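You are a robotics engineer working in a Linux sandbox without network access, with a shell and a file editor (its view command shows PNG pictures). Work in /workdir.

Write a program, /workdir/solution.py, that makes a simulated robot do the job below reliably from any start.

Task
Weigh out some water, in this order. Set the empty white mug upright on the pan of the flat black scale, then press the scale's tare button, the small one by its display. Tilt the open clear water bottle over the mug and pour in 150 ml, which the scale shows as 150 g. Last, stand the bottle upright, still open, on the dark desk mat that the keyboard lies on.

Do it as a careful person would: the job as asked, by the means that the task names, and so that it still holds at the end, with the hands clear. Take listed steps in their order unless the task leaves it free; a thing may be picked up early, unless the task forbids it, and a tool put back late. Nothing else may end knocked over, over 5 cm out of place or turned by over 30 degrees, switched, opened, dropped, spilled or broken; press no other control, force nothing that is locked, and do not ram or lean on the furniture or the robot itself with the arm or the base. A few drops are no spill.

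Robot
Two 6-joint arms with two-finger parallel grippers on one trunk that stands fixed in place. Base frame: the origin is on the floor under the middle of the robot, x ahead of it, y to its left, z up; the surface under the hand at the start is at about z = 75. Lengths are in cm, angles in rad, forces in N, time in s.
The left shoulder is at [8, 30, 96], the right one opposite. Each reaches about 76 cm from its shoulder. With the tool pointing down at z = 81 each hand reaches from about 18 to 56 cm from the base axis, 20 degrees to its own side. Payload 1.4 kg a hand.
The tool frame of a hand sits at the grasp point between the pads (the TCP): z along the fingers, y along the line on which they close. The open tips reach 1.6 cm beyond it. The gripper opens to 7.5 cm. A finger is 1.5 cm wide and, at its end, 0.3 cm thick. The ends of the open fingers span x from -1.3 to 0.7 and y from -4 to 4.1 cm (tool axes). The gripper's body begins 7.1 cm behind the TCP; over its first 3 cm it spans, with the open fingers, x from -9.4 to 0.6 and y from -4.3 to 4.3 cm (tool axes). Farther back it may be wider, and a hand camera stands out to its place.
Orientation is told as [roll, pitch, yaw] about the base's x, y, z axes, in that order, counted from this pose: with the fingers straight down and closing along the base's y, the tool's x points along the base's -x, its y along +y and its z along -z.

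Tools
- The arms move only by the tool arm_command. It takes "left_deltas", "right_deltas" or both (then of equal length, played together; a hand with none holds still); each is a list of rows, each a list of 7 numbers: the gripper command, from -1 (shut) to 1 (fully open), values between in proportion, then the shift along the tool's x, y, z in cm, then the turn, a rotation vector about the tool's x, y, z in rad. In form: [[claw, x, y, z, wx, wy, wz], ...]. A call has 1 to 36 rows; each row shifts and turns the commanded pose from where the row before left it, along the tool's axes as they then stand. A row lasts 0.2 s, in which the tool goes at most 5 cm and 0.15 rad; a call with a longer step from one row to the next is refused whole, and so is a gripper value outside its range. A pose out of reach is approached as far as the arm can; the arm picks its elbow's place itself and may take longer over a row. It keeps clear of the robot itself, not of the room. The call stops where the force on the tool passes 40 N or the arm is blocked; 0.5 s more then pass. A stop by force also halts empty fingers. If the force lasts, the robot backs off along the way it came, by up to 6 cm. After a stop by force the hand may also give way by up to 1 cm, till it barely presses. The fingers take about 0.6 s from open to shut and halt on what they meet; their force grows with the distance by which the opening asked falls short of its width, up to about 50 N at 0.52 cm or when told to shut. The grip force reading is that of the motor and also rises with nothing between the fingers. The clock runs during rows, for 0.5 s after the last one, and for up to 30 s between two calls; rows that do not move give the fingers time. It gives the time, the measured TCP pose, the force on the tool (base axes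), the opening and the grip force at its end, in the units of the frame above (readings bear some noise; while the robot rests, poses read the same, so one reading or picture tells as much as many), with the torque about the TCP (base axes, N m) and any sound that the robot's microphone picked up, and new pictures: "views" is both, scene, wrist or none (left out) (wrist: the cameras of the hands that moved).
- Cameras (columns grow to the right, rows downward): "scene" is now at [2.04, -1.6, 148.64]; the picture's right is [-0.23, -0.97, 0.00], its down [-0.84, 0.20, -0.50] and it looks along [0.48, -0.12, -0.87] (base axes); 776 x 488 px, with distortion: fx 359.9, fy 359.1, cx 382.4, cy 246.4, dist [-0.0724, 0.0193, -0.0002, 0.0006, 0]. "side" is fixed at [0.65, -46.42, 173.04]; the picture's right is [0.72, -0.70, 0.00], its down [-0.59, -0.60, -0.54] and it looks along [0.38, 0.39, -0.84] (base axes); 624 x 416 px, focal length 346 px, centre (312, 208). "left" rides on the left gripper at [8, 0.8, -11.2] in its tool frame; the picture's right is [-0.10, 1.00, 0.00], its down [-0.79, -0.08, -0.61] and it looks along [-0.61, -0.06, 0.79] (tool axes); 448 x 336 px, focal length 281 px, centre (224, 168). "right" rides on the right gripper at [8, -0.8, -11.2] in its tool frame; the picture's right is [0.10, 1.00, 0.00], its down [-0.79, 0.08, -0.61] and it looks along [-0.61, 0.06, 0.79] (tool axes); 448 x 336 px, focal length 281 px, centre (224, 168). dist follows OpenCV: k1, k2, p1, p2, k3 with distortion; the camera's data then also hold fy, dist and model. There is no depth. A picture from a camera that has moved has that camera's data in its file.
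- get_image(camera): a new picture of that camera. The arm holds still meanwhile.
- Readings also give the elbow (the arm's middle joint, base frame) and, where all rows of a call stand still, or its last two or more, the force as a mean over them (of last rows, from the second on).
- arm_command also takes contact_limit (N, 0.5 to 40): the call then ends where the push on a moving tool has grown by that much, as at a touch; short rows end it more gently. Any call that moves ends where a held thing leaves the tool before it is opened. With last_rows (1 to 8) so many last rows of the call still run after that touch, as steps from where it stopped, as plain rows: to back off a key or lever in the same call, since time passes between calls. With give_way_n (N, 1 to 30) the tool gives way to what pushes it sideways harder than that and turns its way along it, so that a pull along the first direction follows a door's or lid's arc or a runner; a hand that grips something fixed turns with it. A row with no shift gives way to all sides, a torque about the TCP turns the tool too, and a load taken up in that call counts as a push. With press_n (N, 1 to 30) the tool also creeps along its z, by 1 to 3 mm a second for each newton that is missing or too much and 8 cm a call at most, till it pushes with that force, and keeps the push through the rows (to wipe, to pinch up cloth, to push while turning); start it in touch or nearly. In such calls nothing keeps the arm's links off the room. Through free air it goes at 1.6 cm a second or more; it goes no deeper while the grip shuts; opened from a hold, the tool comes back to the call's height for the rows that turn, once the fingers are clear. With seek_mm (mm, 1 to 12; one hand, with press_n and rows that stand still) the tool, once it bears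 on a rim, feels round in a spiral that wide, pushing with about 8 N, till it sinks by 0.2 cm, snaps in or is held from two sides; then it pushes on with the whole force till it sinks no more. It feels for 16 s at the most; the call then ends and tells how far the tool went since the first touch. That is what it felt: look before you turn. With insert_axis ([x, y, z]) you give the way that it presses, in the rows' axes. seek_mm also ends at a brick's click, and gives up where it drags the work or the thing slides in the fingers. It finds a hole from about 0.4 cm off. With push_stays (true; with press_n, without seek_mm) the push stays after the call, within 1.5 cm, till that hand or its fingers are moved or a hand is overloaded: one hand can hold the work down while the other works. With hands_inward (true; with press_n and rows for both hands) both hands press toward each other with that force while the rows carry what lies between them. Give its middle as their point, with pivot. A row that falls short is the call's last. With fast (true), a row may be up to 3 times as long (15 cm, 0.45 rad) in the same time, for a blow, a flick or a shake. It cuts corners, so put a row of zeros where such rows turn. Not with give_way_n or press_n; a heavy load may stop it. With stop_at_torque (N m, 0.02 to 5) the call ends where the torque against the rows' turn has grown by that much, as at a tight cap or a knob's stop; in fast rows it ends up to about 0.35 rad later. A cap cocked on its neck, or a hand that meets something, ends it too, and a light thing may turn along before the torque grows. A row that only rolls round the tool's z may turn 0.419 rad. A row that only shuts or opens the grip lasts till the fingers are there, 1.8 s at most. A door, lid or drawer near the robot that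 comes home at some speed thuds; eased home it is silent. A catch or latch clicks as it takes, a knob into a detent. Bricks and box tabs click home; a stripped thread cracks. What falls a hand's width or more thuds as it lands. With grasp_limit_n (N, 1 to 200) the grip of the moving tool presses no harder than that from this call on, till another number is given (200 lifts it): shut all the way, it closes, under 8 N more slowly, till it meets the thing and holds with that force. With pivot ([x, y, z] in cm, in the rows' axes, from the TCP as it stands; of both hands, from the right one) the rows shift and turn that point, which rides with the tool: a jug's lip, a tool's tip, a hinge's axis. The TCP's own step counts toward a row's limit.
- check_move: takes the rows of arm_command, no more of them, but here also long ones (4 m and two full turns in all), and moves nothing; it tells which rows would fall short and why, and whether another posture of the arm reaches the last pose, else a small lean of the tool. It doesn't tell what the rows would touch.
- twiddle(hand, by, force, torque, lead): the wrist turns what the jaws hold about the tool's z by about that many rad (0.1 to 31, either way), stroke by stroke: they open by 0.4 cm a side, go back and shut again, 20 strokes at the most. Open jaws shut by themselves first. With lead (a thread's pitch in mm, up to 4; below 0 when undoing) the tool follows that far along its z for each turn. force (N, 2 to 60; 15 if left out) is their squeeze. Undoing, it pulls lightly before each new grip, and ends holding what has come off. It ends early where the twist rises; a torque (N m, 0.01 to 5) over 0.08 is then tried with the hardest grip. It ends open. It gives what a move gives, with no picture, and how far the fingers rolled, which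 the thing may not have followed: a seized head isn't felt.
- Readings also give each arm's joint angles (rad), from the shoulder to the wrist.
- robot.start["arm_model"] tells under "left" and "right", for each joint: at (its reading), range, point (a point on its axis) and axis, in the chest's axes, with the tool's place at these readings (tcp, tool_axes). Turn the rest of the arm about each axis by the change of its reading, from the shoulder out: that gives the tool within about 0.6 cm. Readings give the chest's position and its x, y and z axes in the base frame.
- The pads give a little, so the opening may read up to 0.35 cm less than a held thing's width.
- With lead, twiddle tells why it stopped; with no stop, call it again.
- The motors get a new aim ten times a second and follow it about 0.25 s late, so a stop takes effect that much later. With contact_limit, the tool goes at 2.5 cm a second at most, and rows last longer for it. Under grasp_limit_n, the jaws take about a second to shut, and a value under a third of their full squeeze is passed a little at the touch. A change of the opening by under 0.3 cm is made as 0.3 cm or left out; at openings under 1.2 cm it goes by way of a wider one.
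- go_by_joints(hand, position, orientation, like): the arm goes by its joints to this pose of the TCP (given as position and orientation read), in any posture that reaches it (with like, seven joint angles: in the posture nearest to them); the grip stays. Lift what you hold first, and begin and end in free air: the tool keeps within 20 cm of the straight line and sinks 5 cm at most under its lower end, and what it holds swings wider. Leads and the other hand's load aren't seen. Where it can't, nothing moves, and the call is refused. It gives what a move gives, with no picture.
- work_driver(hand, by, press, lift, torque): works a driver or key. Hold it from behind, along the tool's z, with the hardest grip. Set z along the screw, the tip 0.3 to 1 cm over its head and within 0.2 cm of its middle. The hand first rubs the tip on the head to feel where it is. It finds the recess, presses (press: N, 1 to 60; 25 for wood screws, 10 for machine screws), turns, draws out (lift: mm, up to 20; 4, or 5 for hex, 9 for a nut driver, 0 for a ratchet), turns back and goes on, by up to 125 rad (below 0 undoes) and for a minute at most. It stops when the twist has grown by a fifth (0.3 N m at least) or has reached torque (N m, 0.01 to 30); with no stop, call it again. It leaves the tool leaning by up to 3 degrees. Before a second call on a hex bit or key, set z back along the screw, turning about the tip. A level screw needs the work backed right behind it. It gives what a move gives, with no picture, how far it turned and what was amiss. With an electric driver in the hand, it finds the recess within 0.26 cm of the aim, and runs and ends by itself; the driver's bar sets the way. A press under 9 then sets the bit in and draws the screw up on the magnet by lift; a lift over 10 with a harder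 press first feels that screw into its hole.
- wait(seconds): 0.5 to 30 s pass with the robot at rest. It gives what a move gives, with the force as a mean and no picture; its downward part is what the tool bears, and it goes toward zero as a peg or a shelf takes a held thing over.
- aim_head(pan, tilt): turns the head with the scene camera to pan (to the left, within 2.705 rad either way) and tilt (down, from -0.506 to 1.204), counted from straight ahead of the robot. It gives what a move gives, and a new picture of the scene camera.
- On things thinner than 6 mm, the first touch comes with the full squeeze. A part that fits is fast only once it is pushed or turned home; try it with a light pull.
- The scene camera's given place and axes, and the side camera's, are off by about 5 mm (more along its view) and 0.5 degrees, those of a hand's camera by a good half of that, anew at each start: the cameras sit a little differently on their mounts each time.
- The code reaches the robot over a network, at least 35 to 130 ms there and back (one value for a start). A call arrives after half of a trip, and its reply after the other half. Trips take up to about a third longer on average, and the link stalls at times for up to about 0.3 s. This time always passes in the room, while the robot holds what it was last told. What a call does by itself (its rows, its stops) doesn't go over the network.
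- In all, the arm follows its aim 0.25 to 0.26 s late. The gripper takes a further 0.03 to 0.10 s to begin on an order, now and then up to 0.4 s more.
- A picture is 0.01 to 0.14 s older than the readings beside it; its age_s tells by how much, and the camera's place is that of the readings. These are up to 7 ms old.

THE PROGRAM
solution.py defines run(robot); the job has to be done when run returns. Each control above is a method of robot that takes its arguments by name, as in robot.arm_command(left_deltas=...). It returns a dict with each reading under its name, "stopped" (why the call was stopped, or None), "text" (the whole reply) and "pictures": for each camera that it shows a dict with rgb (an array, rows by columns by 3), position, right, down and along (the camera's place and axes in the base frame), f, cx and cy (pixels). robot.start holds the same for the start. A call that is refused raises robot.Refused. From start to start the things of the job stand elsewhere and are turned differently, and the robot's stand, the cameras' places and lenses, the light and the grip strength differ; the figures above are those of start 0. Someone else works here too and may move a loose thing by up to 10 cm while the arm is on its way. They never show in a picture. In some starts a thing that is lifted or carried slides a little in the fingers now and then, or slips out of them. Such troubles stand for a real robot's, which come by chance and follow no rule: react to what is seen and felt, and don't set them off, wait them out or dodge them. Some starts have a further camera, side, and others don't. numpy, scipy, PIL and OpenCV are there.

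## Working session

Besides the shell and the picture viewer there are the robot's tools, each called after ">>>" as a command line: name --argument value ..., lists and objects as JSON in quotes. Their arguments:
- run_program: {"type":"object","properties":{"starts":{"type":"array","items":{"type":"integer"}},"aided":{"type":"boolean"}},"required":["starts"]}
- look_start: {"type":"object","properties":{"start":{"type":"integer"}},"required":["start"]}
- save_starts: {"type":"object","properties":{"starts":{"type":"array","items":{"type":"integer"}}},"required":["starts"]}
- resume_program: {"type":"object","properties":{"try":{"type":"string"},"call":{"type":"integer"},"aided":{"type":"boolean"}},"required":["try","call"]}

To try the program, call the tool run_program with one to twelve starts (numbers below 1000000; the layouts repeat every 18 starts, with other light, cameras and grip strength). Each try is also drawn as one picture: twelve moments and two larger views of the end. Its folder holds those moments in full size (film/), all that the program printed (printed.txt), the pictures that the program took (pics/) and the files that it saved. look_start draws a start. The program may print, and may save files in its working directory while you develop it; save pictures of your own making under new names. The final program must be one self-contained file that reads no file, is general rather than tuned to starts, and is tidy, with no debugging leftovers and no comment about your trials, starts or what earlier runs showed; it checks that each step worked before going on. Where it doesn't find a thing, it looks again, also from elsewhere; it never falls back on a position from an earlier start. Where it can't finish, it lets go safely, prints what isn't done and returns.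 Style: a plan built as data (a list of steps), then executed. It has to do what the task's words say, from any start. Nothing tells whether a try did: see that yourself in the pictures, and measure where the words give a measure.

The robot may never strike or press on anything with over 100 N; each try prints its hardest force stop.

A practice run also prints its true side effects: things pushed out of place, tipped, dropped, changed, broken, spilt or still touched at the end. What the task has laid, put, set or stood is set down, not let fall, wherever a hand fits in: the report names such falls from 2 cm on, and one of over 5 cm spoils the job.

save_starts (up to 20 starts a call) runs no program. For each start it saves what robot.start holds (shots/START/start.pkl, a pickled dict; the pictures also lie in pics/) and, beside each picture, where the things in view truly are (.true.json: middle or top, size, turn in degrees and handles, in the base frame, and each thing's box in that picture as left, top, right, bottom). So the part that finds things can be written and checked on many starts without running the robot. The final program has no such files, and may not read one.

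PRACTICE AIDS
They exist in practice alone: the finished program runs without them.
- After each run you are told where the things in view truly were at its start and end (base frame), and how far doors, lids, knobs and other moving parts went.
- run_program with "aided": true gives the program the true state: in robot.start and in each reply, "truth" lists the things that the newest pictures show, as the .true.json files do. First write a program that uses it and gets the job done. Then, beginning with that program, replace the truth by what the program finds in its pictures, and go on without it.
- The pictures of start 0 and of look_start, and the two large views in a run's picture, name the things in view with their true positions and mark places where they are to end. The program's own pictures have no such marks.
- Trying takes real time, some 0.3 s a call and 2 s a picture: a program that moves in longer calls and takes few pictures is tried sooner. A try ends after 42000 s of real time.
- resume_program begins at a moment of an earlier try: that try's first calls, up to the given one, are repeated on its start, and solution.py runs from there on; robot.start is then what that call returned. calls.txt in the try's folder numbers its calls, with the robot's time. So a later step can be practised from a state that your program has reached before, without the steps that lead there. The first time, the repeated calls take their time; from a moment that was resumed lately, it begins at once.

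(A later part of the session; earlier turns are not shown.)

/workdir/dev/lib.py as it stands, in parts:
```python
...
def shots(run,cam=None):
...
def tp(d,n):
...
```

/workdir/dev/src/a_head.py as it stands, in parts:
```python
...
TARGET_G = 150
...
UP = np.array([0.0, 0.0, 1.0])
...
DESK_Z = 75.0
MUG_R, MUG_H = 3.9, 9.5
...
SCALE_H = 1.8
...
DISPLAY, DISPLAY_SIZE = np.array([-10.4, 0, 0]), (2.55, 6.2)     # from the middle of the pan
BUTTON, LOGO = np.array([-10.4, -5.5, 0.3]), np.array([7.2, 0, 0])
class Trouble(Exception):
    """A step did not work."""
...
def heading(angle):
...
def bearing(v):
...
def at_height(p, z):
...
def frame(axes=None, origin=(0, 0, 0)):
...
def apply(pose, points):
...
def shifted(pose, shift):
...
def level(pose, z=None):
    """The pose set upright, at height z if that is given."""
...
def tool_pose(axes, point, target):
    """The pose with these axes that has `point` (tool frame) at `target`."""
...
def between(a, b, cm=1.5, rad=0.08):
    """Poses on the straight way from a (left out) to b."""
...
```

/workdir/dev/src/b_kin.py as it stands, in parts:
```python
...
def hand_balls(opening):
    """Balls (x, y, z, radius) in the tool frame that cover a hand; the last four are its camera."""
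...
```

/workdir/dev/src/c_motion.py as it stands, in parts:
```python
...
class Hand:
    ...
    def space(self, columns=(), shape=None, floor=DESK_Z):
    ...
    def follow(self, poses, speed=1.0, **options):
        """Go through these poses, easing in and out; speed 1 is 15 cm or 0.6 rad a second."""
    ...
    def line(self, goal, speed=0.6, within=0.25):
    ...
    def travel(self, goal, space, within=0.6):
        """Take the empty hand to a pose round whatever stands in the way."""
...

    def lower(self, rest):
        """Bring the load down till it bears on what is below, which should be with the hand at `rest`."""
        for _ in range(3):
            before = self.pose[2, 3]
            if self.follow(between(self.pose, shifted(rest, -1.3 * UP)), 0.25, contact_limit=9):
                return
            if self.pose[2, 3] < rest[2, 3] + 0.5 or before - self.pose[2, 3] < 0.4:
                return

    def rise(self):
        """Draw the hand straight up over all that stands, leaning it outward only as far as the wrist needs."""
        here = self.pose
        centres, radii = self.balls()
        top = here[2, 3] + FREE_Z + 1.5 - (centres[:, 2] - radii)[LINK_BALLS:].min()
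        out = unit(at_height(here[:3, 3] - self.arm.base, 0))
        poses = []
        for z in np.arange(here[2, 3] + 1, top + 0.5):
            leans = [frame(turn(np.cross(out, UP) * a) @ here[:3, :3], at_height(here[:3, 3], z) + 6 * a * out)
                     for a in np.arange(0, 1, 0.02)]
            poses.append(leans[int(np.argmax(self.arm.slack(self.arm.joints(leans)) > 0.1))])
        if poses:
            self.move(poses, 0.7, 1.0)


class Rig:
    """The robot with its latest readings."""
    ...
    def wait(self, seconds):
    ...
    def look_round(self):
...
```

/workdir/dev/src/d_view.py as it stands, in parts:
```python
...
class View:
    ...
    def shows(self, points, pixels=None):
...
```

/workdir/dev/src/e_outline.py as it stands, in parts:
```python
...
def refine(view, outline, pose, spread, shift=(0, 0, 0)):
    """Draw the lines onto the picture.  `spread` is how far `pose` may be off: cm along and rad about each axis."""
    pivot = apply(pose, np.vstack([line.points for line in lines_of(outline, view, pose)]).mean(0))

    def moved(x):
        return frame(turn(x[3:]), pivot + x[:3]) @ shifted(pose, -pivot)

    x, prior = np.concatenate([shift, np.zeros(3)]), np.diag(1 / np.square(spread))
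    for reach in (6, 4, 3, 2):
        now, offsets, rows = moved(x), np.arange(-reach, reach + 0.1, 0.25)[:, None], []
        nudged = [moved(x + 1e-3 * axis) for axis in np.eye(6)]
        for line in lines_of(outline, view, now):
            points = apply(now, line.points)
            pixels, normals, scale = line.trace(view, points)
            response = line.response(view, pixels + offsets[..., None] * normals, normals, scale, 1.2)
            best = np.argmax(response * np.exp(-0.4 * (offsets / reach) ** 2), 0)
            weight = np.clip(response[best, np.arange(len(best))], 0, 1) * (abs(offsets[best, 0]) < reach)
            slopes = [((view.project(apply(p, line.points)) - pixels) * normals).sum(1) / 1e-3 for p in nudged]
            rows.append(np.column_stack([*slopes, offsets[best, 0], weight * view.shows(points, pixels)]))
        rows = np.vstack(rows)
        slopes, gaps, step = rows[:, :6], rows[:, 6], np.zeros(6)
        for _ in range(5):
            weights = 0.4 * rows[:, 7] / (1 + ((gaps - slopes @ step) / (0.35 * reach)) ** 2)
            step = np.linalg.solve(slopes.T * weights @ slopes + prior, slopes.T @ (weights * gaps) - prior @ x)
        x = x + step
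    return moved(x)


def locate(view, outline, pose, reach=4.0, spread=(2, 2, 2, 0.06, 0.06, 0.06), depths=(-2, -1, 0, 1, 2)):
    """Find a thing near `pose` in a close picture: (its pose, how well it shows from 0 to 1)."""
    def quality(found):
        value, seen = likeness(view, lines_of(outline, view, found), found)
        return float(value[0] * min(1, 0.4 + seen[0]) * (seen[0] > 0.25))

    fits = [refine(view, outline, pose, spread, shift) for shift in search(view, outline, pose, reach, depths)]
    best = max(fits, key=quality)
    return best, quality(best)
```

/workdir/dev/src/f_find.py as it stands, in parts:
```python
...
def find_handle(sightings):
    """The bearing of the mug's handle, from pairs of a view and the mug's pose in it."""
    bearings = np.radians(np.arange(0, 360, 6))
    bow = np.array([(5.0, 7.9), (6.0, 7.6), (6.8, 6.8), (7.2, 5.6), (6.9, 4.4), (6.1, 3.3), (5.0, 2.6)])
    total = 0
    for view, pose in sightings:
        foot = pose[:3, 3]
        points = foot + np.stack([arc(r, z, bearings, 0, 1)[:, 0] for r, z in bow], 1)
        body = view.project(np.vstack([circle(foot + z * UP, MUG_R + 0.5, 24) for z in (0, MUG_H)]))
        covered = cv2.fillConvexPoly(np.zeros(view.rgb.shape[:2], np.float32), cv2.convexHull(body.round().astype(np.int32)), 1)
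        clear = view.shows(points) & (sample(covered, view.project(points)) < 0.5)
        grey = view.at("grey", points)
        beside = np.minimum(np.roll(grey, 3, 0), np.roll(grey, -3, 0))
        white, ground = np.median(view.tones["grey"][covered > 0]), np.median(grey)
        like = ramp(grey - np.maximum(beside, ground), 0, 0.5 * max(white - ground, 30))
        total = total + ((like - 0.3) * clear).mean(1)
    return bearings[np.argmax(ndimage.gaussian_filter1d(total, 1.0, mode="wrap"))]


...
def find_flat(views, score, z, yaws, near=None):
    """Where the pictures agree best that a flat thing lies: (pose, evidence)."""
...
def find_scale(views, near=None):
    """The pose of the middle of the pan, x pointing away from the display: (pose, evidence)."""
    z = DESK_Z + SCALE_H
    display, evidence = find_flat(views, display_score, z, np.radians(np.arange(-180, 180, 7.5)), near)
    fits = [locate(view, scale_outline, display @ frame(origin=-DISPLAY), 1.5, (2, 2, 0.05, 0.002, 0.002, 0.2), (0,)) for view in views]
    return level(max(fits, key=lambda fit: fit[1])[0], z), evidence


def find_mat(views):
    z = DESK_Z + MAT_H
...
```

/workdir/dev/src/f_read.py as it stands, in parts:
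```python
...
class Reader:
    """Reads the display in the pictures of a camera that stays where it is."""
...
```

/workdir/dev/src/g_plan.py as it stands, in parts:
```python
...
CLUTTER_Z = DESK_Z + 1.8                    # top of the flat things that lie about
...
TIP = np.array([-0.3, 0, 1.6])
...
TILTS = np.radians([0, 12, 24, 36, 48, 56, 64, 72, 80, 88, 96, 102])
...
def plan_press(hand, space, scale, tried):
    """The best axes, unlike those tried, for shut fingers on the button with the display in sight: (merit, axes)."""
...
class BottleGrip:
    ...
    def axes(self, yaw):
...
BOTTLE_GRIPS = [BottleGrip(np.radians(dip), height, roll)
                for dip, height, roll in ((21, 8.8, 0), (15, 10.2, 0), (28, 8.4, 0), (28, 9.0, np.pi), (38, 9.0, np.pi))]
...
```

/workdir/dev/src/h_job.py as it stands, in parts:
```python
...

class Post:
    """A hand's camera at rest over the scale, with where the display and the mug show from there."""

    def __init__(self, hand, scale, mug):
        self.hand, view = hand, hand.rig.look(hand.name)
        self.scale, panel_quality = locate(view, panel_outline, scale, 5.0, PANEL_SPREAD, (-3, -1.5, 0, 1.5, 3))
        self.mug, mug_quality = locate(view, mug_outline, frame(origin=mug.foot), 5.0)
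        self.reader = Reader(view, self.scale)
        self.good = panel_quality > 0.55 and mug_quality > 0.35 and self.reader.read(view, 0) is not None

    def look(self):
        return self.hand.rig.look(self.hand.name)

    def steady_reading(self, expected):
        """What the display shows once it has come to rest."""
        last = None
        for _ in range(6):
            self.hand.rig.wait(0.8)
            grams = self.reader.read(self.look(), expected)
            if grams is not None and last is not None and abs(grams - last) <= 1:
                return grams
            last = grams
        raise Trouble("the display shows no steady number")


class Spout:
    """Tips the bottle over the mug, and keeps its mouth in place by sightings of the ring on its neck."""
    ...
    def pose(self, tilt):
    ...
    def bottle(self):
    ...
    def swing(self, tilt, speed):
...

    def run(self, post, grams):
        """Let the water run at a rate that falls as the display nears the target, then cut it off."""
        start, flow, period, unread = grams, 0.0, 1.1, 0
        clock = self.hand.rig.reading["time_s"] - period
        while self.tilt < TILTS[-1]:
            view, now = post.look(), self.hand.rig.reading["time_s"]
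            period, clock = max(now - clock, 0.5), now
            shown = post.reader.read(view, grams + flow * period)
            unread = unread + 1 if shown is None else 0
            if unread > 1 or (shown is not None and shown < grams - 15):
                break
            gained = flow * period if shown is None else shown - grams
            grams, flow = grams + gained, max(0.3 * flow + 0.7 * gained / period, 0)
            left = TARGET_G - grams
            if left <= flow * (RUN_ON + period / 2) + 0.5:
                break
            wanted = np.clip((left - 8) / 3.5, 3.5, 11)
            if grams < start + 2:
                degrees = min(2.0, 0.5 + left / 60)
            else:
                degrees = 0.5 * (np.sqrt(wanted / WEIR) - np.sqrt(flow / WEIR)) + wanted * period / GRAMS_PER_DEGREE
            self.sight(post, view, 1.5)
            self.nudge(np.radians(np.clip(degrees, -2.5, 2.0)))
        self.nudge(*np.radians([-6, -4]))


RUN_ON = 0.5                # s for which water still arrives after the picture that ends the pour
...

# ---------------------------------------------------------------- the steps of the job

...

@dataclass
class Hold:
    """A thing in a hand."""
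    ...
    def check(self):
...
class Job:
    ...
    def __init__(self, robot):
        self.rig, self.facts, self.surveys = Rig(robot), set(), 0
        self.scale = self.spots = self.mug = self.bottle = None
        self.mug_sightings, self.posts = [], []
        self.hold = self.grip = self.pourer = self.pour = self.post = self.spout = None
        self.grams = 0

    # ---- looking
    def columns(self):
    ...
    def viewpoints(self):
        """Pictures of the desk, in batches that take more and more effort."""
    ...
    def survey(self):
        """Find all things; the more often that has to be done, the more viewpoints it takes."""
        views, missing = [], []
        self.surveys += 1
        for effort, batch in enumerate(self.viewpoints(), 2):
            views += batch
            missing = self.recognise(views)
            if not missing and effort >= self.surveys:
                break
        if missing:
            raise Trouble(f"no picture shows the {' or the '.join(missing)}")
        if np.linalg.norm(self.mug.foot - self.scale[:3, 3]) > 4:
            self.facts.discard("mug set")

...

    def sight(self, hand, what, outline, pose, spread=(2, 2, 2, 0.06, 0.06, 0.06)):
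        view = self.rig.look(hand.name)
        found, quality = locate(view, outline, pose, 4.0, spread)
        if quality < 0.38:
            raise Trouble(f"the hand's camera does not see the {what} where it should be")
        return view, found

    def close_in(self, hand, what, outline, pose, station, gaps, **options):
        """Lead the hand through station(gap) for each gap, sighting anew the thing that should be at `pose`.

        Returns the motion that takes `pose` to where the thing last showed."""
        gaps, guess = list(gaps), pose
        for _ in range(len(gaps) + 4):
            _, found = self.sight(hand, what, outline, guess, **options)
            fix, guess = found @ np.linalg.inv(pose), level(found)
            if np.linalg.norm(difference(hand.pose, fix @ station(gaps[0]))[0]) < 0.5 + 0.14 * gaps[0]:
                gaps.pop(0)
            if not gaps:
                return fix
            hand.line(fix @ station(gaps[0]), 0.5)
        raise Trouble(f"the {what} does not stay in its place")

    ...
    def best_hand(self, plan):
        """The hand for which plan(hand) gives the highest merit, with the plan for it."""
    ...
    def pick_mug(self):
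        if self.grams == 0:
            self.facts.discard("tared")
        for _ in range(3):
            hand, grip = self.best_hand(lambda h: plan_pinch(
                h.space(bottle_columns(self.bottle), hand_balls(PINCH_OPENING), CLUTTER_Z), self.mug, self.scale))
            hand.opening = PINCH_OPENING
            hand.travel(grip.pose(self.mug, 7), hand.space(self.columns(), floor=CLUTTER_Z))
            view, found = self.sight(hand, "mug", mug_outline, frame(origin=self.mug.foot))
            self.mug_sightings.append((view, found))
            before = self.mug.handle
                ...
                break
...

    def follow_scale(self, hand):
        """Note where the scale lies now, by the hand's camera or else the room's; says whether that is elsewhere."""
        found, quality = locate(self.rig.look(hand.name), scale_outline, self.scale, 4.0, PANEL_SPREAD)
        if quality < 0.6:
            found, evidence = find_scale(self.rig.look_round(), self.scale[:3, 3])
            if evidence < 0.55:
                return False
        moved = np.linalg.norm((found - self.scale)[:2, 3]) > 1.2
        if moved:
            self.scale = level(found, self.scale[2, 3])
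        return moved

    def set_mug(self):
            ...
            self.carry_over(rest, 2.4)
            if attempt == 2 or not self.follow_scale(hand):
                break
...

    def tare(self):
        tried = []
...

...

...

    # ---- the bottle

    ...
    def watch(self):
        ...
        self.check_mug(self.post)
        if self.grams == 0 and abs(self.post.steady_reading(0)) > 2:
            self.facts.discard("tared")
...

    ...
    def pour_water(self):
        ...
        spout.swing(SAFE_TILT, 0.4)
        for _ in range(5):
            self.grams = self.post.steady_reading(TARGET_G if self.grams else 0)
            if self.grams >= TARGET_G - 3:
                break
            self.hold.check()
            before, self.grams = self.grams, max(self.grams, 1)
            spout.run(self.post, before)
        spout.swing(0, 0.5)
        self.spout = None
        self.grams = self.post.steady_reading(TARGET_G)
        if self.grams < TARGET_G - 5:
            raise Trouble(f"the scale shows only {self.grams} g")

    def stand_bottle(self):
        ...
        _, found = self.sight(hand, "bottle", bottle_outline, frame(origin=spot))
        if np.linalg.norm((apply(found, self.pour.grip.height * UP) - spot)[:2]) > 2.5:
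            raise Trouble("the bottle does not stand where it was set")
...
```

View /workdir/dev/m1.png

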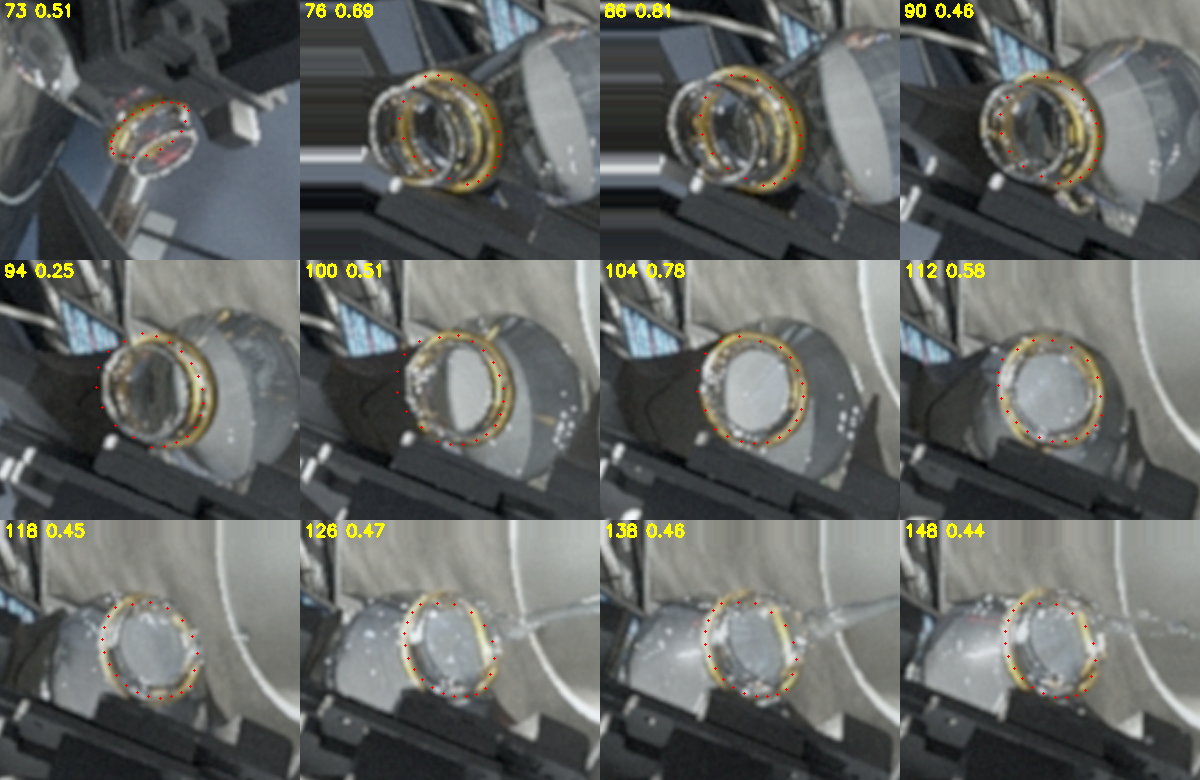

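```bash
cd /workdir/dev; grep -n "TROUBLE\|heard\|FOUND\|stopped in" ../runs/009_start4/log.txt | cut -c1-170 | head -40; N=$(grep "READ None" ../runs/009_start4/log.txt | head -4 | sed 's/#\([0-9]*\).*/\1/'); grep -A3 -B12 "TROUBLE.*stand" ../runs/009_start4/log.txt | cut -c1-200; python3 fits.py 009_start4 "panel|bottle" 3 1 $N $(grep -B1 "TROUBLE.*stand" ../runs/009_start4/log.txt | head -1 | sed 's/#\([0-9]*\).*/\1/')
```

```text
10:FOUND missing [] scale (array([50.66, -5.86, 76.8 ]), -1) mug Mug(foot=array([ 45.55, -24.6 ,  75.  ]), handle=np.float64(2.722713633111154)) bottle [50.45 15.65 75.  
90:TROUBLE <run_path>.Trouble: the display does not go to zero
99:FOUND missing [] scale (array([50.7 , -5.92, 76.8 ]), -1) mug Mug(foot=array([30.15, -5.7 , 75.  ]), handle=np.float64(3.036872898470133)) bottle [50.45 15.65 75.  ]
181:TROUBLE <run_path>.Trouble: the display does not go to zero
190:FOUND missing [] scale (array([50.66, -5.84, 76.8 ]), -1) mug Mug(foot=array([30.15, -5.35, 75.  ]), handle=np.float64(4.50294947014537)) bottle [50.45 15.65 75.  ]
198:FOUND missing [] scale (array([50.66, -5.84, 76.8 ]), -1) mug Mug(foot=array([30.15, -5.35, 75.  ]), handle=np.float64(4.50294947014537)) bottle [50.45 15.65 75.  ]
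275:TROUBLE <run_path>.Trouble: the display does not go to zero
284:FOUND missing [] scale (array([50.67, -5.87, 76.8 ]), -1) mug Mug(foot=array([30.5, -5. , 75. ]), handle=np.float64(2.827433388230814)) bottle [50.45 15.65 75.  ]
292:FOUND missing [] scale (array([50.67, -5.87, 76.8 ]), -1) mug Mug(foot=array([30.5, -5. , 75. ]), handle=np.float64(2.827433388230814)) bottle [50.45 15.65 75.  ]
305:FOUND missing [] scale (array([50.66, -5.77, 76.8 ]), 0) mug Mug(foot=array([30.5, -5. , 75. ]), handle=np.float64(0.0)) bottle [50.45 15.65 75.  ]
328:#299 t449.9 set_mug/lower r n7 [47.15 -3.74 86.65] F [-1.4 -0.1 -0.4] w 0.48 57.1 stopped in row 7 (right hand): the force on the tool changed by as much as was asked
329:#300 t451.6 set_mug/lower r n5 [47.13 -3.76 86.63] F [-4.7 -2.3 -1.1] w 0.48 57.0 stopped in row 5 (right hand): the force on the tool changed by as much as was asked
344:   TEXT ['heard: click']
356:   TEXT ['heard: click']
642:#504 t612.6 stand_bottle/lower l n8 [65.91 23.65 85.82] F [-0.2 -0.1 -1.5] w 5.68 20.8 stopped in row 1 (left hand): the force on the tool changed by as much as was a
643:#505 t613.8 stand_bottle/lower l n6 [65.39 23.77 84.36] F [-3.6 -0.7 -2.4] w 5.68 20.8 stopped in row 3 (left hand): the force on the tool changed by as much as was a
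647:TROUBLE <run_path>.Trouble: the bottle does not stand where it was set
659:FOUND missing ['bottle'] scale (array([50.87, -5.34, 76.8 ]), 0) mug Mug(foot=array([51.15, -5.  , 76.8 ]), handle=np.float64(2.303834612632515)) bottle None
668:FOUND missing [] scale (array([50.87, -5.4 , 76.8 ]), 0) mug Mug(foot=array([51.15, -5.  , 76.8 ]), handle=np.float64(2.303834612632515)) bottle [64.45 26.5  75.  ]
682:FOUND missing [] scale (array([50.87, -5.4 , 76.8 ]), 0) mug Mug(foot=array([51.15, -5.  , 76.8 ]), handle=np.float64(0.0)) bottle [64.45 26.5  75.  ]
699:FOUND missing [] scale (array([50.87, -5.36, 76.8 ]), 0) mug Mug(foot=array([51.15, -5.  , 76.8 ]), handle=np.float64(0.0)) bottle [63.75 26.5  75.  ]
718:#552 t719.7 stand_bottle/lower l n8 [75.4  18.77 86.09] F [-0.3  0.5 -1.4] w 5.68 20.7 stopped in row 2 (left hand): the force on the tool changed by as much as was a
719:#553 t720.8 stand_bottle/lower l n6 [74.86 18.95 84.83] F [-3.6  0.8 -0.3] w 5.68 20.9 stopped in row 3 (left hand): the force on the tool changed by as much as was a
#495 t600.3 pour_water/swing/settle l n2 [54.93  5.01 87.49] F [-1.3 -0.1  0.3] w 5.68 20.3 
#497    READ 152 exp 150 true tilt 2
#499    READ 152 exp 150 true tilt 2
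#500 t609.1 stand_bottle/carry_over/carry l n17 [66.63 22.59 86.97] F [-10.5  -1.3  -2.2] w 5.68 21.2 
#501 t610.0 stand_bottle/carry_over/carry/settle l n2 [66.49 23.47 86.66] F [ 1.6  0.7 -2.6] w 5.68 21.3 
#502 t610.8 stand_bottle/carry_over/carry/settle l n1 [66.32 23.5  86.27] F [ 7.   1.3 -3.6] w 5.68 21.0 
#503 t611.8 stand_bottle/carry_over/carry/settle l n2 [66.35 23.57 86.77] F [-8.2 -2.5 -4.5] w 5.68 21.1 
#504 t612.6 stand_bottle/lower l n8 [65.91 23.65 85.82] F [-0.2 -0.1 -1.5] w 5.68 20.8 stopped in row 1 (left hand): the force on the tool changed by as much as was asked; the commanded pose now lies 
#505 t613.8 stand_bottle/lower l n6 [65.39 23.77 84.36] F [-3.6 -0.7 -2.4] w 5.68 20.8 stopped in row 3 (left hand): the force on the tool changed by as much as was asked; the commanded pose now lies 
#506 t615.8 stand_bottle/release/grip l n2 [65.39 23.71 84.32] F [0.7 0.9 0.1] w 7.48 0.3 
#507 t618.4 stand_bottle/release/line l n10 [61.98 30.44 86.35] F [ 5.   1.1 -1.8] w 7.48 0.1 
#508    locate bottle_outline q 0.72 at [64.22 25.67 75.61] d [-1.97  1.95  0.31] rot [ 1.5 -0.3 -0.2]
TROUBLE <run_path>.Trouble: the bottle does not stand where it was set
#509 t621.4 survey/viewpoints/park/rise l n11 [ 61.8   30.51 104.31] F [-8.7 -4.4 -3.7] w 7.48 0.1 
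#510 t622.3 survey/viewpoints/park/rise/settle l n2 [ 62.13  30.48 103.72] F [0.  0.9 2.1] w 7.48 0.1 
#511 t624.1 survey/viewpoints/park/rise r n6 [ 35.1   -8.79 101.72] F [-0.6 -1.5 -3.2] w 7.51 0.0 
5
```

View /workdir/dev/m1.png

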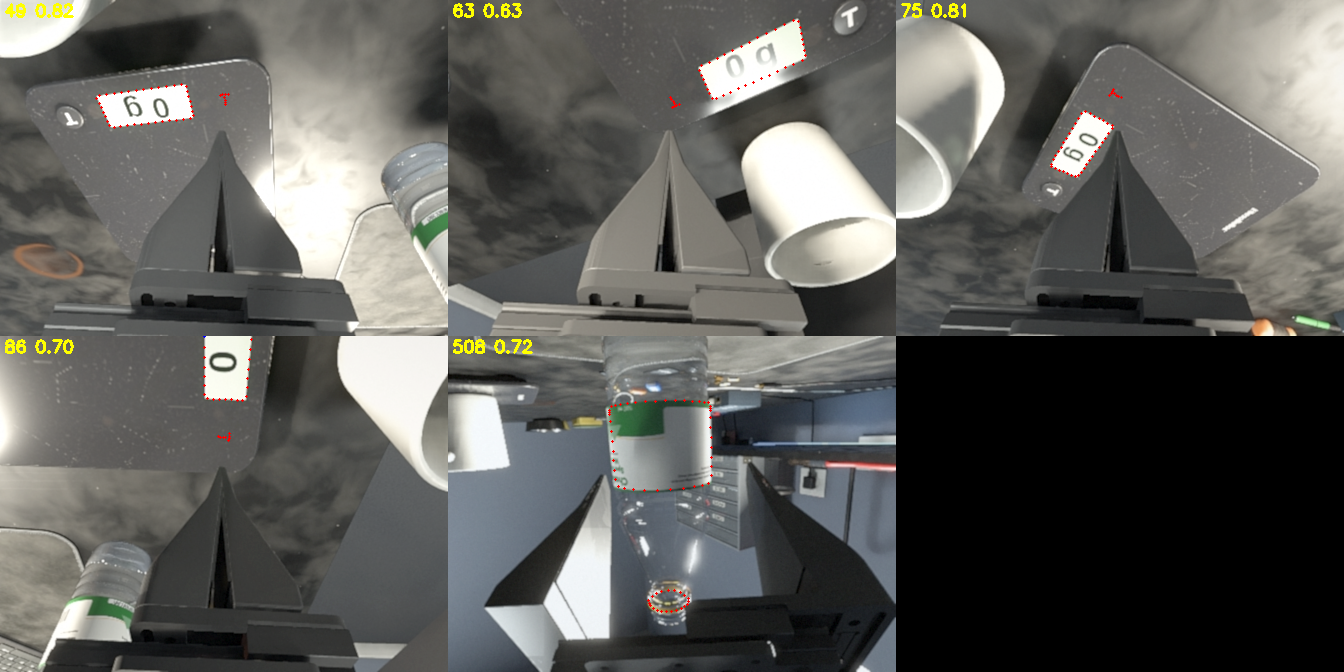

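```bash
cd /workdir/dev; sed -n 26,42p ../runs/009_start4/log.txt | cut -c1-150; cat > t18.py <<'E'
from lib import *
for run in sys.argv[1:]:
  for d in shots(run):
    t=tp(d,'water bottle')
    if t and 'left' in d['pictures'] and ('bottle' in d['tag']):
        n=int(d['file'].split('shot_')[1][:3]); f=pickle.load(open(os.path.dirname(d['file'])+f'/fit_{n:03d}_bottle_outline.pkl','rb'))
        P=geo.pose(d,'left'); c=np.array(t['centre']); print(n,d['tag'][:14],'true',c,'tilt',t['tilt'],'tcp',P[:3,3],'fit-true (tool axes)',(apply(f[2],10.6*UP)-c)@P[:3,:3],round(f[3],2))
E
python3 t18.py 009_start1 009_start4; grep "stand_bottle\|pick_bottle/take" ../runs/009_start1/log.txt | cut -c1-330;  grep "pick_bottle/take" ../runs/009_start4/log.txt | cut -c1-130
```

```text
#22 t40.1 set_mug/carry_over/carry r n36 [46.81 -5.1  88.91] F [-10.3  -5.4  -4.3] w 0.58 56.5 
#23 t41.1 set_mug/carry_over/carry r n2 [46.86 -4.69 88.96] F [-1.3 -1.7 -2.1] w 0.58 57.0 
#24 t42.1 set_mug/carry_over/carry/settle r n2 [47.24 -4.38 88.06] F [-6.8 -4.3 -3. ] w 0.58 57.4 
#25    locate scale_outline q 0.00 at [51.66 -5.91 77.87] d [ 1.   -0.05  1.07] rot [-0.  -0.8  0.1]
    find_flat display_score 2 [40.42 -5.79 76.8 ] 0.55
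#28 t49.0 set_mug/carry_over/carry r n29 [32.27 -2.23 87.57] F [-0.4 -1.2 -4.5] w 0.58 57.0 
#29 t50.0 set_mug/carry_over/carry/settle r n2 [31.57 -2.75 87.93] F [-1.7 -4.5 -4.9] w 0.58 56.8 
#30    locate scale_outline q 0.65 at [28.78 -6.39 76.85] d [-1.12 -0.57  0.05] rot [0.6 0.2 2.4]
#31 t51.1 set_mug/carry_over/carry r n2 [30.69 -2.81 88.45] F [ 5.1  5.8 -3.3] w 0.58 57.0 
#32 t51.9 set_mug/carry_over/carry/settle r n1 [30.34 -3.24 88.31] F [ 0.2  2.  -2.3] w 0.58 56.6 
#33 t54.2 set_mug/lower r n8 [30.44 -3.01 85.28] F [ 0.4  0.8 -0.4] w 0.58 57.2 
#34 t55.4 set_mug/release/grip r n2 [30.4  -2.98 85.28] F [ 1.5 -0.7 -0.5] w 4.18 0.0 
#35 t57.8 set_mug/release/line r n9 [30.15 -3.38 91.57] F [ 0.  -0.1 -2.6] w 4.18 0.1 
#36    locate mug_outline q 0.83 at [28.52 -6.39 76.15] d [-0.26  0.01 -0.65] rot [-2.7  0.  -0.1]
#37 t60.2 tare/travel r n8 [38.53  0.2  84.94] F [-3.6 -1.9  0.4] w 0.0 41.8 
#38 t61.3 tare/travel/settle r n2 [38.56 -0.02 83.8 ] F [3.5 4.1 2.1] w 0.0 41.9 
#39    locate panel_outline q 0.82 at [29.22 -6.72 77.16] d [ 0.44 -0.32  0.36] rot [ 0.2 -0.5 -0.5]
51 pick_bottle/cl true [42.4 16.8 85.6] tilt 0 tcp [37.2  28.7  85.57] fit-true (tool axes) [-0.95  0.16  0.79] 0.71
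55 pick_bottle/cl true [42.4 16.8 85.6] tilt 0 tcp [37.95 26.39 86.37] fit-true (tool axes) [-0.82  0.34  0.71] 0.71
58 pick_bottle/cl true [42.4 16.8 85.6] tilt 0 tcp [40.02 23.24 85.6 ] fit-true (tool axes) [-0.7   0.28  0.71] 0.72
60 pick_bottle/cl true [42.4 16.8 85.6] tilt 0 tcp [41.35 19.6  84.88] fit-true (tool axes) [-0.62  0.45  0.73] 0.87
212 stand_bottle/s true [58.  27.8 85.9] tilt 0 tcp [55.98 34.31 86.52] fit-true (tool axes) [-0.83  0.42  0.42] 0.73
339 pick_bottle/cl true [49.4 15.1 85.6] tilt 0 tcp [44.88 31.61 86.62] fit-true (tool axes) [-0.    0.    0.55] 0.66
343 pick_bottle/cl true [49.4 15.1 85.6] tilt 0 tcp [45.48 25.61 85.77] fit-true (tool axes) [-0.15  0.27  0.35] 0.67
347 pick_bottle/cl true [49.4 15.1 85.6] tilt 0 tcp [47.11 22.05 85.27] fit-true (tool axes) [-0.23  0.24  0.33] 0.72
349 pick_bottle/cl true [49.4 15.1 85.6] tilt 0 tcp [48.42 18.64 84.7 ] fit-true (tool axes) [-0.47  0.29  0.51] 0.73
508 stand_bottle/s true [63.6 25.5 85.9] tilt 0 tcp [61.98 30.44 86.35] fit-true (tool axes) [-0.46  0.42  0.21] 0.72
536 pick_bottle/cl true [63.6 25.5 85.9] tilt 0 tcp [58.84 37.2  85.62] fit-true (tool axes) [-0.14  0.14  0.47] 0.65
539 pick_bottle/cl true [63.6 25.5 85.9] tilt 0 tcp [60.69 32.12 85.46] fit-true (tool axes) [-0.43  0.26  0.36] 0.62
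542 pick_bottle/cl true [63.6 25.5 85.9] tilt 0 tcp [62.44 28.74 84.86] fit-true (tool axes) [-0.47  0.28  0.3 ] 0.71
556 stand_bottle/s true [73.4 19.5 85.9] tilt 0 tcp [68.52 22.82 86.85] fit-true (tool axes) [-0.86  0.46  0.12] 0.65
#64 t85.4 pick_bottle/take/grip l n2 [43.38 15.99 83.91] F [0.8 0.8 0.9] w 5.66 20.1 
#65 t87.2 pick_bottle/take/line l n6 [42.06 16.43 85.33] F [-0.3  0.4 -6.4] w 5.48 20.9 
#66 t88.6 pick_bottle/take/line/settle l n4 [43.27 15.98 87.04] F [ 5.   2.1 -6.9] w 5.48 20.5 
#206 t182.2 stand_bottle/carry_over/carry l n16 [58.56 26.29 87.43] F [-10.1  -5.8  -1.3] w 5.48 20.7 
#207 t183.2 stand_bottle/carry_over/carry/settle l n2 [58.07 26.8  86.29] F [ 3.7  1.7 -3.4] w 5.48 21.0 
#208 t184.2 stand_bottle/carry_over/carry/settle l n2 [57.87 26.84 86.85] F [-3.9 -3.5 -3.9] w 5.48 20.4 
#209 t186.6 stand_bottle/lower l n8 [58.53 26.9  84.44] F [-0.1  0.6 -0.5] w 5.48 20.2 
#210 t187.8 stand_bottle/release/grip l n2 [58.69 26.79 84.83] F [-2.6 -1.6  0.9] w 7.47 0.0 
#211 t190.3 stand_bottle/release/line l n10 [55.98 34.31 86.52] F [-4.3 -3.8  0.7] w 7.47 0.0 
#352 t515.9 pick_bottle/take/grip l n2 [49.97 14.24 83.82] F [-6.4  0.   1.1] w 5.68 21.6 
#353 t517.6 pick_bottle/take/line l n6 [48.81 14.62 84.46] F [ 0.9 -0.5 -7.6] w 5.68 20.9 
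#354 t519.2 pick_bottle/take/line/settle l n5 [49.97 14.58 86.79] F [ 0.6 -0.4 -6.9] w 5.68 21.4 
#355 t520.0 pick_bottle/take/line/settle l n1 [50.22 14.29 87.49] F [ 0.9 -0.2 -4.3] w 5.68 21.2 
#545 t708.1 pick_bottle/take/grip l n2 [64.12 24.81 84.36] F [ 3.6  2.3 -0.8] w 5.71 20.6 
#546 t709.9 pick_bottle/take/line l n6 [63.53 25.07 84.58] F [ 0.3 -0.6 -3.8] w 5.68 20.5 
#547 t711.5 pick_bottle/take/line/settle l n5 [64.19 25.29 87.27] F [-2.4 -1.5 -6.8] w 5.68 21.2 
#548 t712.4 pick_bottle/take/line/settle l n2 [64.31 25.02 88.24] F [-0.4 -0.5 -3.7] w 5.68 21.3 
#549 t713.3 pick_bottle/take/line/settle l n1 [64.41 25.07 88.24] F [-1.6 -1.1 -2.2] w 5.68 21.0 
```

```bash
cd /workdir/dev; cat > t19.py <<'E'
from lib import *
for run in sys.argv[1:]:
  S=[d for d in shots(run) if 'pour_water' in d['tag'] and tp(d,'water bottle') and tp(d,'mug') and tp(d,'water bottle')['tilt']>30]; last=-9; out=[]
  for d in S:
    t,m=tp(d,'water bottle'),tp(d,'mug')
    if t['tilt']<last+7: continue
    last=t['tilt']; h='left' if 'right' in d['pictures'] else 'right'; P=geo.pose(d,h)
    cand=[P[:3,:3]@g.axes(0)[2] for g in BOTTLE_GRIPS]; ax=min(cand,key=lambda a:abs(np.degrees(np.arccos(a[2]))-last-3)+(0 if a is cand[0] else 12))
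    tw=bearing(ax); a=np.sin(np.radians(last))*heading(tw)+np.cos(np.radians(last))*UP
    rim=at_height(np.array(m['centre'])-1.9*heading(np.radians(m['yaw'])),76.8+MUG_H); e=np.array(t['centre'])+10.65*a-rim
    out.append(f"{last}: {e@heading(tw):.1f},{e@heading(tw+np.pi/2):.1f},{e[2]:.1f}")
  print(run,'tilt: along,across,up ',' | '.join(out))
E
python3 t19.py 009_start1 009_start4; sed -n 336,362p ../runs/009_start4/log.txt | cut -c1-130; grep -m1 "stopped in row" ../runs/009_start4/log.txt | cut -c100-
```

```text
009_start1 tilt: along,across,up  45: -2.3,-1.1,10.7 | 52: -1.5,-0.5,7.3 | 59: -1.0,-0.6,6.3 | 67: -0.9,-0.6,5.7 | 75: -0.5,-0.6,4.5 | 82: -0.4,-0.5,4.2
009_start4 tilt: along,across,up  46: -2.6,0.2,10.7 | 53: -1.2,0.9,8.0 | 61: -0.7,0.5,6.2 | 68: -0.6,0.4,5.4 | 76: -0.4,0.4,4.7 | 83: -0.4,0.4,4.1
#307    locate panel_outline q 0.75 at [49.49 -5.87 76.52] d [-1.17 -0.1  -0.28] rot [-2.1  0.9  2.5]
#308 t462.4 tare/close_in/line r n5 [ 38.58 -11.6   80.65] F [0.3 0.2 2.6] w 0.0 39.1 
#309 t463.3 tare/close_in/line/settle r n1 [ 38.28 -11.66  80.33] F [-1.8 -2.   1.7] w 0.0 39.2 
#310    locate panel_outline q 0.60 at [49.26 -5.42 76.62] d [-0.23  0.45  0.1 ] rot [-1.9  0.8  0.3]
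#311 t464.5 tare/line r n2 [ 37.89 -11.2   79.67] F [-1.3 -1.1  1.7] w 0.0 39.5 
#312 t465.2 tare/line/settle r n1 [ 38.24 -10.95  79.77] F [ 0.5 -0.3  1. ] w 0.0 39.7 
#313 t466.0 tare/line/settle r n1 [ 38.04 -11.08  79.63] F [2.8 1.6 0. ] w 0.0 39.6 
#314 t467.6 tare r n5 [ 38.12 -11.04  78.45] F [-1.5 -1.7  5.4] w 0.0 39.9 
   TEXT ['heard: click']
#315 t469.4 tare/line r n6 [ 37.62 -11.38  81.88] F [ 0.  -0.5 -1.8] w 0.0 39.0 
#316 t470.6 tare/line/settle r n3 [ 38.17 -10.96  83.49] F [-0.6 -0.7 -2.2] w 0.0 39.6 
#318    locate panel_outline q 0.70 at [49.44 -5.52 76.66] d [ 0.17 -0.1  -0.14] rot [-1.7  0.6  0.3]
#318    READ None exp 0 true tilt 0
#319 t477.6 tare/travel r n21 [ 39.41 -11.37  84.49] F [1.3 0.7 0.2] w 0.0 38.9 
#320 t478.6 tare/travel/settle r n2 [ 39.35 -11.64  83.84] F [-0.6 -0.5  0.3] w 0.0 39.8 
#321    locate panel_outline q 0.99 at [50.01 -5.   77.04] d [0.75 0.42 0.24] rot [ 0.7 -0.1  1. ]
#322 t480.3 tare/close_in/line r n5 [ 40.18 -11.44  80.99] F [-3.3 -0.6  2.7] w 0.0 39.5 
#323    locate panel_outline q 0.91 at [50.02 -5.   77.07] d [ 0.01 -0.    0.02] rot [ 0.3 -0.   0.3]
#324 t481.4 tare/line r n2 [ 40.28 -11.43  80.23] F [-3.3  0.   1.8] w 0.0 39.1 
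#325 t483.3 tare r n6 [ 40.25 -11.49  78.42] F [0.  1.4 5.8] w 0.0 39.2 
   TEXT ['heard: click']
#326 t485.0 tare/line r n6 [ 39.63 -11.98  82.02] F [-1.   1.1 -2.2] w 0.0 39.7 
#327 t486.2 tare/line/settle r n3 [ 40.31 -11.46  83.85] F [-0.4 -0.1 -2.9] w 0.0 39.7 
#329    locate panel_outline q 0.94 at [49.97 -4.89 77.16] d [-0.05  0.11  0.36] rot [ 0.7 -0.5 -0.2]
#329    READ 0 exp 0 true tilt 0
    find_standing bottle_score 2 [50.45 15.65 75.  ] 0.85
#332 t493.3 watch/take_post/travel r n7 [ 40.57 -14.58  92.97] F [5.3 4.3 1. ] w 7.51 0.0 
(right hand): the force on the tool changed by as much as was asked; the commanded pose now lies on the row's line, as far along as the tool got
```

```bash
cd /workdir/dev; python3 - <<'E'
p='src/h_job.py'; s=open(p).read()
a=s.index('    def run(self, post, grams):'); b=s.index('# ---------------------------------------------------------------- the steps of the job')
s=s[:a]+'''    def read_tilt(self):
        return np.degrees(np.arccos(self.bottle()[2, 2]))

    def run(self, post, gauge):
        """Let the water run at a rate that falls as the mug fills, and cut it off at the target."""
        period, clock, unread = 1.0, self.hand.rig.reading["time_s"], 0
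        while self.tilt < TILTS[-1] and unread < 3:
            view, now = post.look(), self.hand.rig.reading["time_s"]
            period, clock = np.clip(now - clock, 0.8, 3), now
            gauge.advance(period, self.read_tilt())
            shown = post.reader.read(view, gauge.grams.mean())
            if shown is None or shown < gauge.grams.mean() - 25:
                unread += 1
            else:
                unread = 0
                gauge.weigh(shown)
            left = TARGET_G - gauge.grams.mean()
            if left <= gauge.flows().mean() * (RUN_ON + period / 2) + 0.3:
                break
            short = gauge.tilt_for(np.clip((left - 8) / 3.8, 3.0, 11), period) - gauge.tilt
            self.sight(post, view, 1.5)
            self.nudge(np.radians(np.clip(0.8 * short, -2.5, 0 if unread else 2.0)))
        self.nudge(*np.radians([-6, -4]))
        gauge.advance(RUN_ON, gauge.tilt)
        gauge.tilt = self.read_tilt()


'''+s[b:]
s=s.replace('''class Post:
''','''RUN_ON = 0.25               # s for which water still arrives after the picture that ends the pour


class Gauge:
    """A cloud of guesses at the grams in the mug and at the tilt, in degrees, at which the bottle brims.

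    Beyond that tilt the water runs as over a weir, and the brim recedes as it runs."""

    def __init__(self, grams, tilt, n=6000):
        self.rng, self.tilt = np.random.default_rng(0), tilt
        self.guesses = self.rng.uniform((grams, tilt, 1.3, 10), (grams, 105, 2.5, 25), (n, 4)).T

    @property
    def grams(self):
        return self.guesses[0]

    def flows(self):
        _, brim, weir, _ = self.guesses
        return weir * np.maximum(self.tilt - brim, 0) ** 2

    def tilt_for(self, flow, period):
        """The tilt that keeps up this flow through the next period, rather too low than too high."""
        _, brim, weir, grams_per_degree = self.guesses
        return np.percentile(brim + np.sqrt(flow / weir) + flow * period / grams_per_degree, 35)

    def advance(self, seconds, tilt):
        grams, brim, weir, grams_per_degree = self.guesses
        noise = self.rng.standard_t(3, self.guesses.shape)
        grams += 0.25 * noise[0]
        brim += 0.12 * noise[1]
        weir *= np.exp(0.02 * noise[2].clip(-4, 4))
        grams_per_degree *= np.exp(0.03 * noise[3].clip(-4, 4))
        for self.tilt in np.interp(np.arange(8), (1, 5), (self.tilt, tilt)):
            run = np.minimum(self.flows(), 60) * seconds / 8
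            grams += run
            brim += run / grams_per_degree

    def weigh(self, shown, steady=False):
        weights = (1 + ((self.grams - shown) / 4.5) ** 2) ** -4
        self.guesses = self.guesses[:, self.rng.choice(len(weights), len(weights), p=weights / weights.sum())]
        self.guesses[0] = shown if steady else self.grams.clip(shown - 6, shown + 6)


class Post:
''',1)
s=s.replace('''        for _ in range(5):
            self.grams = self.post.steady_reading(TARGET_G if self.grams else 0)
            if self.grams >= TARGET_G - 3:
                break
            self.hold.check()
            before, self.grams = self.grams, max(self.grams, 1)
            spout.run(self.post, before)
        spout.swing(0, 0.5)
        self.spout = None
        self.grams = self.post.steady_reading(TARGET_G)
''','''        self.grams = self.post.steady_reading(self.grams)
        gauge, self.wet = Gauge(self.grams, spout.read_tilt()), True
        for _ in range(4):
            if self.grams >= TARGET_G - 2:
                break
            self.hold.check()
            spout.run(self.post, gauge)
            self.grams = self.post.steady_reading(gauge.grams.mean())
            gauge.weigh(self.grams, steady=True)
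        spout.swing(0, 0.5)
        self.spout = None
''')
s=s.replace("        self.grams = 0\n","        self.grams, self.wet = 0, False\n")
s=s.replace("        if self.grams == 0:\n            self.facts.discard","        if not self.wet:\n            self.facts.discard")
s=s.replace("if self.grams == 0 and abs(","if not self.wet and abs(")
# scale
s=s.replace('''    def follow_scale(self, hand):
        """Note where the scale lies now, by the hand's camera or else the room's; says whether that is elsewhere."""
        found, quality = locate(self.rig.look(hand.name), scale_outline, self.scale, 4.0, PANEL_SPREAD)
        if quality < 0.6:
            found, evidence = find_scale(self.rig.look_round(), self.scale[:3, 3])
            if evidence < 0.55:
                return False
        moved = np.linalg.norm((found - self.scale)[:2, 3]) > 1.2
        if moved:
            self.scale = level(found, self.scale[2, 3])
        return moved
''','''    def follow_scale(self):
        """Note where the scale lies now, if the room's cameras show it somewhere else; says whether they do."""
        found, evidence = find_scale(self.rig.look_round(), self.scale)
        moved = evidence > 0.45 and np.linalg.norm(apply(found, DISPLAY) - apply(self.scale, DISPLAY)) > 2.5
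        if moved:
            self.scale = found
        return moved
''')
s=s.replace("not self.follow_scale(hand)","not self.follow_scale()")
a=s.index('    def tare(self):'); b=s.index('    # ---- the bottle')
s=s[:a]+'''    def read_display(self, hand):
        view, found = self.sight(hand, "display", panel_outline, self.scale, PANEL_SPREAD)
        return Reader(view, found).read(view, 0)

    def press_tare(self, hand, axes, depth):
        """Press the button if the display is legible from there; says whether it then shows zero."""
        def station(gap):
            return tool_pose(axes, TIP, apply(self.scale, BUTTON) + gap * UP)

        hand.opening = 0
        hand.travel(station(5), hand.space(self.columns(), floor=CLUTTER_Z))
        if self.read_display(hand) is None:
            return False
        fix = self.close_in(hand, "display", panel_outline, self.scale, station, (5, 2), PANEL_SPREAD)
        hand.line(fix @ station(1.3), 0.4, 0.2)
        hand.follow(between(hand.pose, fix @ station(-depth)), 0.25, contact_limit=18)
        hand.line(fix @ station(5), 0.5, 1.0)
        self.scale = level(fix @ self.scale, self.scale[2, 3])
        self.rig.wait(1.0)
        return self.read_display(hand) in (-1, 0, 1)

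    def tare(self):
        tried = []
        for depth in (1.5, 1.7, 2.2, 2.6):
            hand, axes = self.best_hand(lambda h: plan_press(h, h.space(self.columns(), hand_balls(0), 70), self.scale, tried))
            tried.append(axes)
            with suppress(*[Trouble] * (len(tried) == 1)):
                if self.press_tare(hand, axes, depth):
                    return
        raise Trouble("the display does not go to zero")

'''+s[b:]
s=s.replace('''    def sight(self, hand, what, outline, pose, spread=(2, 2, 2, 0.06, 0.06, 0.06)):''','''    def sight(self, hand, what, outline, pose, spread=SPREAD):''')
s=s.replace("station, gaps, **options):","station, gaps, spread=SPREAD):").replace("outline, guess, **options)","outline, guess, spread)")
s=s.replace('''        if quality < 0.38:
            raise''','''        if quality < 0.38:
            self.doubts += 1
            raise''')
s=s.replace("self.rig, self.facts, self.surveys = Rig(robot), set(), 0","self.rig, self.facts, self.doubts = Rig(robot), set(), 0")
s=s.replace('''        """Find all things; the more often that has to be done, the more viewpoints it takes."""
        views, missing = [], []
        self.surveys += 1
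        for effort, batch in enumerate(self.viewpoints(), 2):''','''        """Find all things, from the more viewpoints the more often a thing was not where it seemed to be."""
        views, missing = [], []
        for effort, batch in enumerate(self.viewpoints(), 2):''').replace("effort >= self.surveys","effort >= self.doubts")
s=s.replace("- spot)[:2]) > 2.5:","- spot)[:2]) > 3.5:")
open(p,'w').write(s)

p='src/e_outline.py'; s=open(p).read()
s=s.replace("spread=(2, 2, 2, 0.06, 0.06, 0.06), depths","spread=SPREAD, depths")
s=s.replace('''@dataclass
class Line:''','''# How far a thing may be from where it is expected: cm along and rad about each axis.
SPREAD = (2, 2, 2, 0.06, 0.06, 0.06)
PANEL_SPREAD = (2, 2, 2, 0.06, 0.06, 0.12)


@dataclass
class Line:''')
s=s.replace("`spread` is how far `pose` may be off: cm along and rad about each axis.","`spread` is how far `pose` may be off.")
open(p,'w').write(s)

p='src/f_find.py'; s=open(p).read()
s=s.replace('''    """The pose of the middle of the pan, x pointing away from the display: (pose, evidence)."""
    z = DESK_Z + SCALE_H
    display, evidence = find_flat(views, display_score, z, np.radians(np.arange(-180, 180, 7.5)), near)
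''','''    """The pose of the middle of the pan, x pointing away from the display: (pose, evidence)."""
    z = DESK_Z + SCALE_H
    if near is None:
        display, evidence = find_flat(views, display_score, z, np.radians(np.arange(-180, 180, 7.5)))
    else:
        yaws = bearing(near[:3, 0]) + np.radians(np.arange(-30, 31, 7.5))
        display, evidence = find_flat(views, display_score, z, yaws, apply(near, DISPLAY))
''')
s=s.replace('''        clear = view.shows(points) &''','''        if not covered.any():
            continue
        clear = view.shows(points) &''').replace('''    total = 0
    for view, pose in sightings:''','''    total = np.zeros(len(bearings))
    for view, pose in sightings:''')
open(p,'w').write(s)

p='src/c_motion.py'; s=open(p).read()
a=s.index('    def lower(self, rest):'); b=s.index('    def rise(self):')
s=s[:a]+'''    def lower(self, rest):
        """Bring the load down, to about `rest`, till the hand no longer sinks when it is asked to."""
        aim = shifted(rest, -0.3 * UP)
        for _ in range(5):
            before = self.pose[2, 3]
            if not self.follow(between(self.pose, aim), 0.25, contact_limit=22) or before - self.pose[2, 3] < 0.4:
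                return
            aim = frame(rest[:3, :3], at_height(rest[:3, 3], self.pose[2, 3] - 1.1))

'''+s[b:]
open(p,'w').write(s)
E
cat > t20.py <<'E'
# pour controller against a model with stick-slip, lag and noise
from lib import *
class Sim:
    def __init__(s,seed,onset,k,slide):
        s.r=np.random.default_rng(seed); s.m=0; s.cmd=s.meas=48.; s.onset=onset; s.k=k; s.t=0; s.lag=s.r.uniform(.05,.2); s.q=0; s.hist=[(0,0,0)]; s.back=0; s.slide=slide; s.ds=0; s.maxq=0
        s.hand=s; s.rig=s; s.reading={'time_s':0}; s.reader=s; s.tilt=np.radians(48)
    def brim(s):
        b=s.onset; left=s.m
        while left>0: G=np.interp(b,(60,70,80,90,100),(7,13,20,20,12)); d=min(left,5); b+=d/G; left-=d
        return b
    def tick(s,dt):
        for _ in range(max(1,int(round(dt/.05)))):
            s.q=s.k*max(s.meas+s.back+s.ds-s.brim(),0)**2; s.m+=s.q*.05; s.t+=.05; s.hist.append((s.t,s.m,s.q)); s.maxq=max(s.maxq,s.q)
            if s.slide and s.m>s.slide[0]: s.ds=s.slide[1]
    def nudge(s,*steps):
        s.tick(.05+s.lag/2); s.tick(.2)
        for a in steps:
            s.cmd+=np.degrees(a); s.tilt+=a; e=s.cmd-s.meas; band=.7+s.r.uniform(-.3,.3); goal=s.meas+np.sign(e)*max(abs(e)-band,0); m0=s.meas
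            if goal!=m0: s.back=-.2*np.sign(e)+s.r.normal(0,.05)
            for f in (.25,.5,.75,1): s.meas=m0+f*(goal-m0); s.tick(.05)
        s.tick(.3); s.reading['time_s']=s.t; s.tick(s.lag/2)
    def look(s):
        s.tick(s.lag); t,m,q=s.hist[max(-len(s.hist),-3-int(s.r.integers(3)))]; return int(round(m+.2*q+s.r.normal(0,1.8)*(q>.7)))
    def read(s,v,e): return v
    def sight(s,*a): s.tick(.05)
    def read_tilt(s): return s.meas
def trial(seed,slide=False):
    r=np.random.default_rng(seed+999); s=Sim(seed,r.uniform(66,86),r.uniform(1.3,2.6),(r.uniform(10,130),r.uniform(-3,3)) if slide else None); g=Gauge(0,48); grams=0; n=0
    for _ in range(4):
        if grams>=148: break
        Spout.run(s,s,g); s.tick(2); s.reading['time_s']=s.t; grams=round(s.m); g.weigh(grams,True); n+=1
    return s.m,n,s.t,s.maxq
for slide in (False,True):
    R=np.array([trial(k,slide) for k in range(80)]); print('final',np.percentile(R[:,0],(0,5,50,95,100)),'rounds',np.bincount(R[:,1].astype(int)),'t',R[:,2].mean(),'maxq',np.percentile(R[:,3],(50,100)))
E
python3 t20.py
```

```text
final [147.75 148.02 150.23 152.79 154.21] rounds [ 0 78  2] t 38.463124999999955 maxq [18.67 26.6 ]
final [147.65 148.53 150.59 153.89 163.19] rounds [ 0 75  5] t 38.394999999999946 maxq [23.9  57.07]
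```

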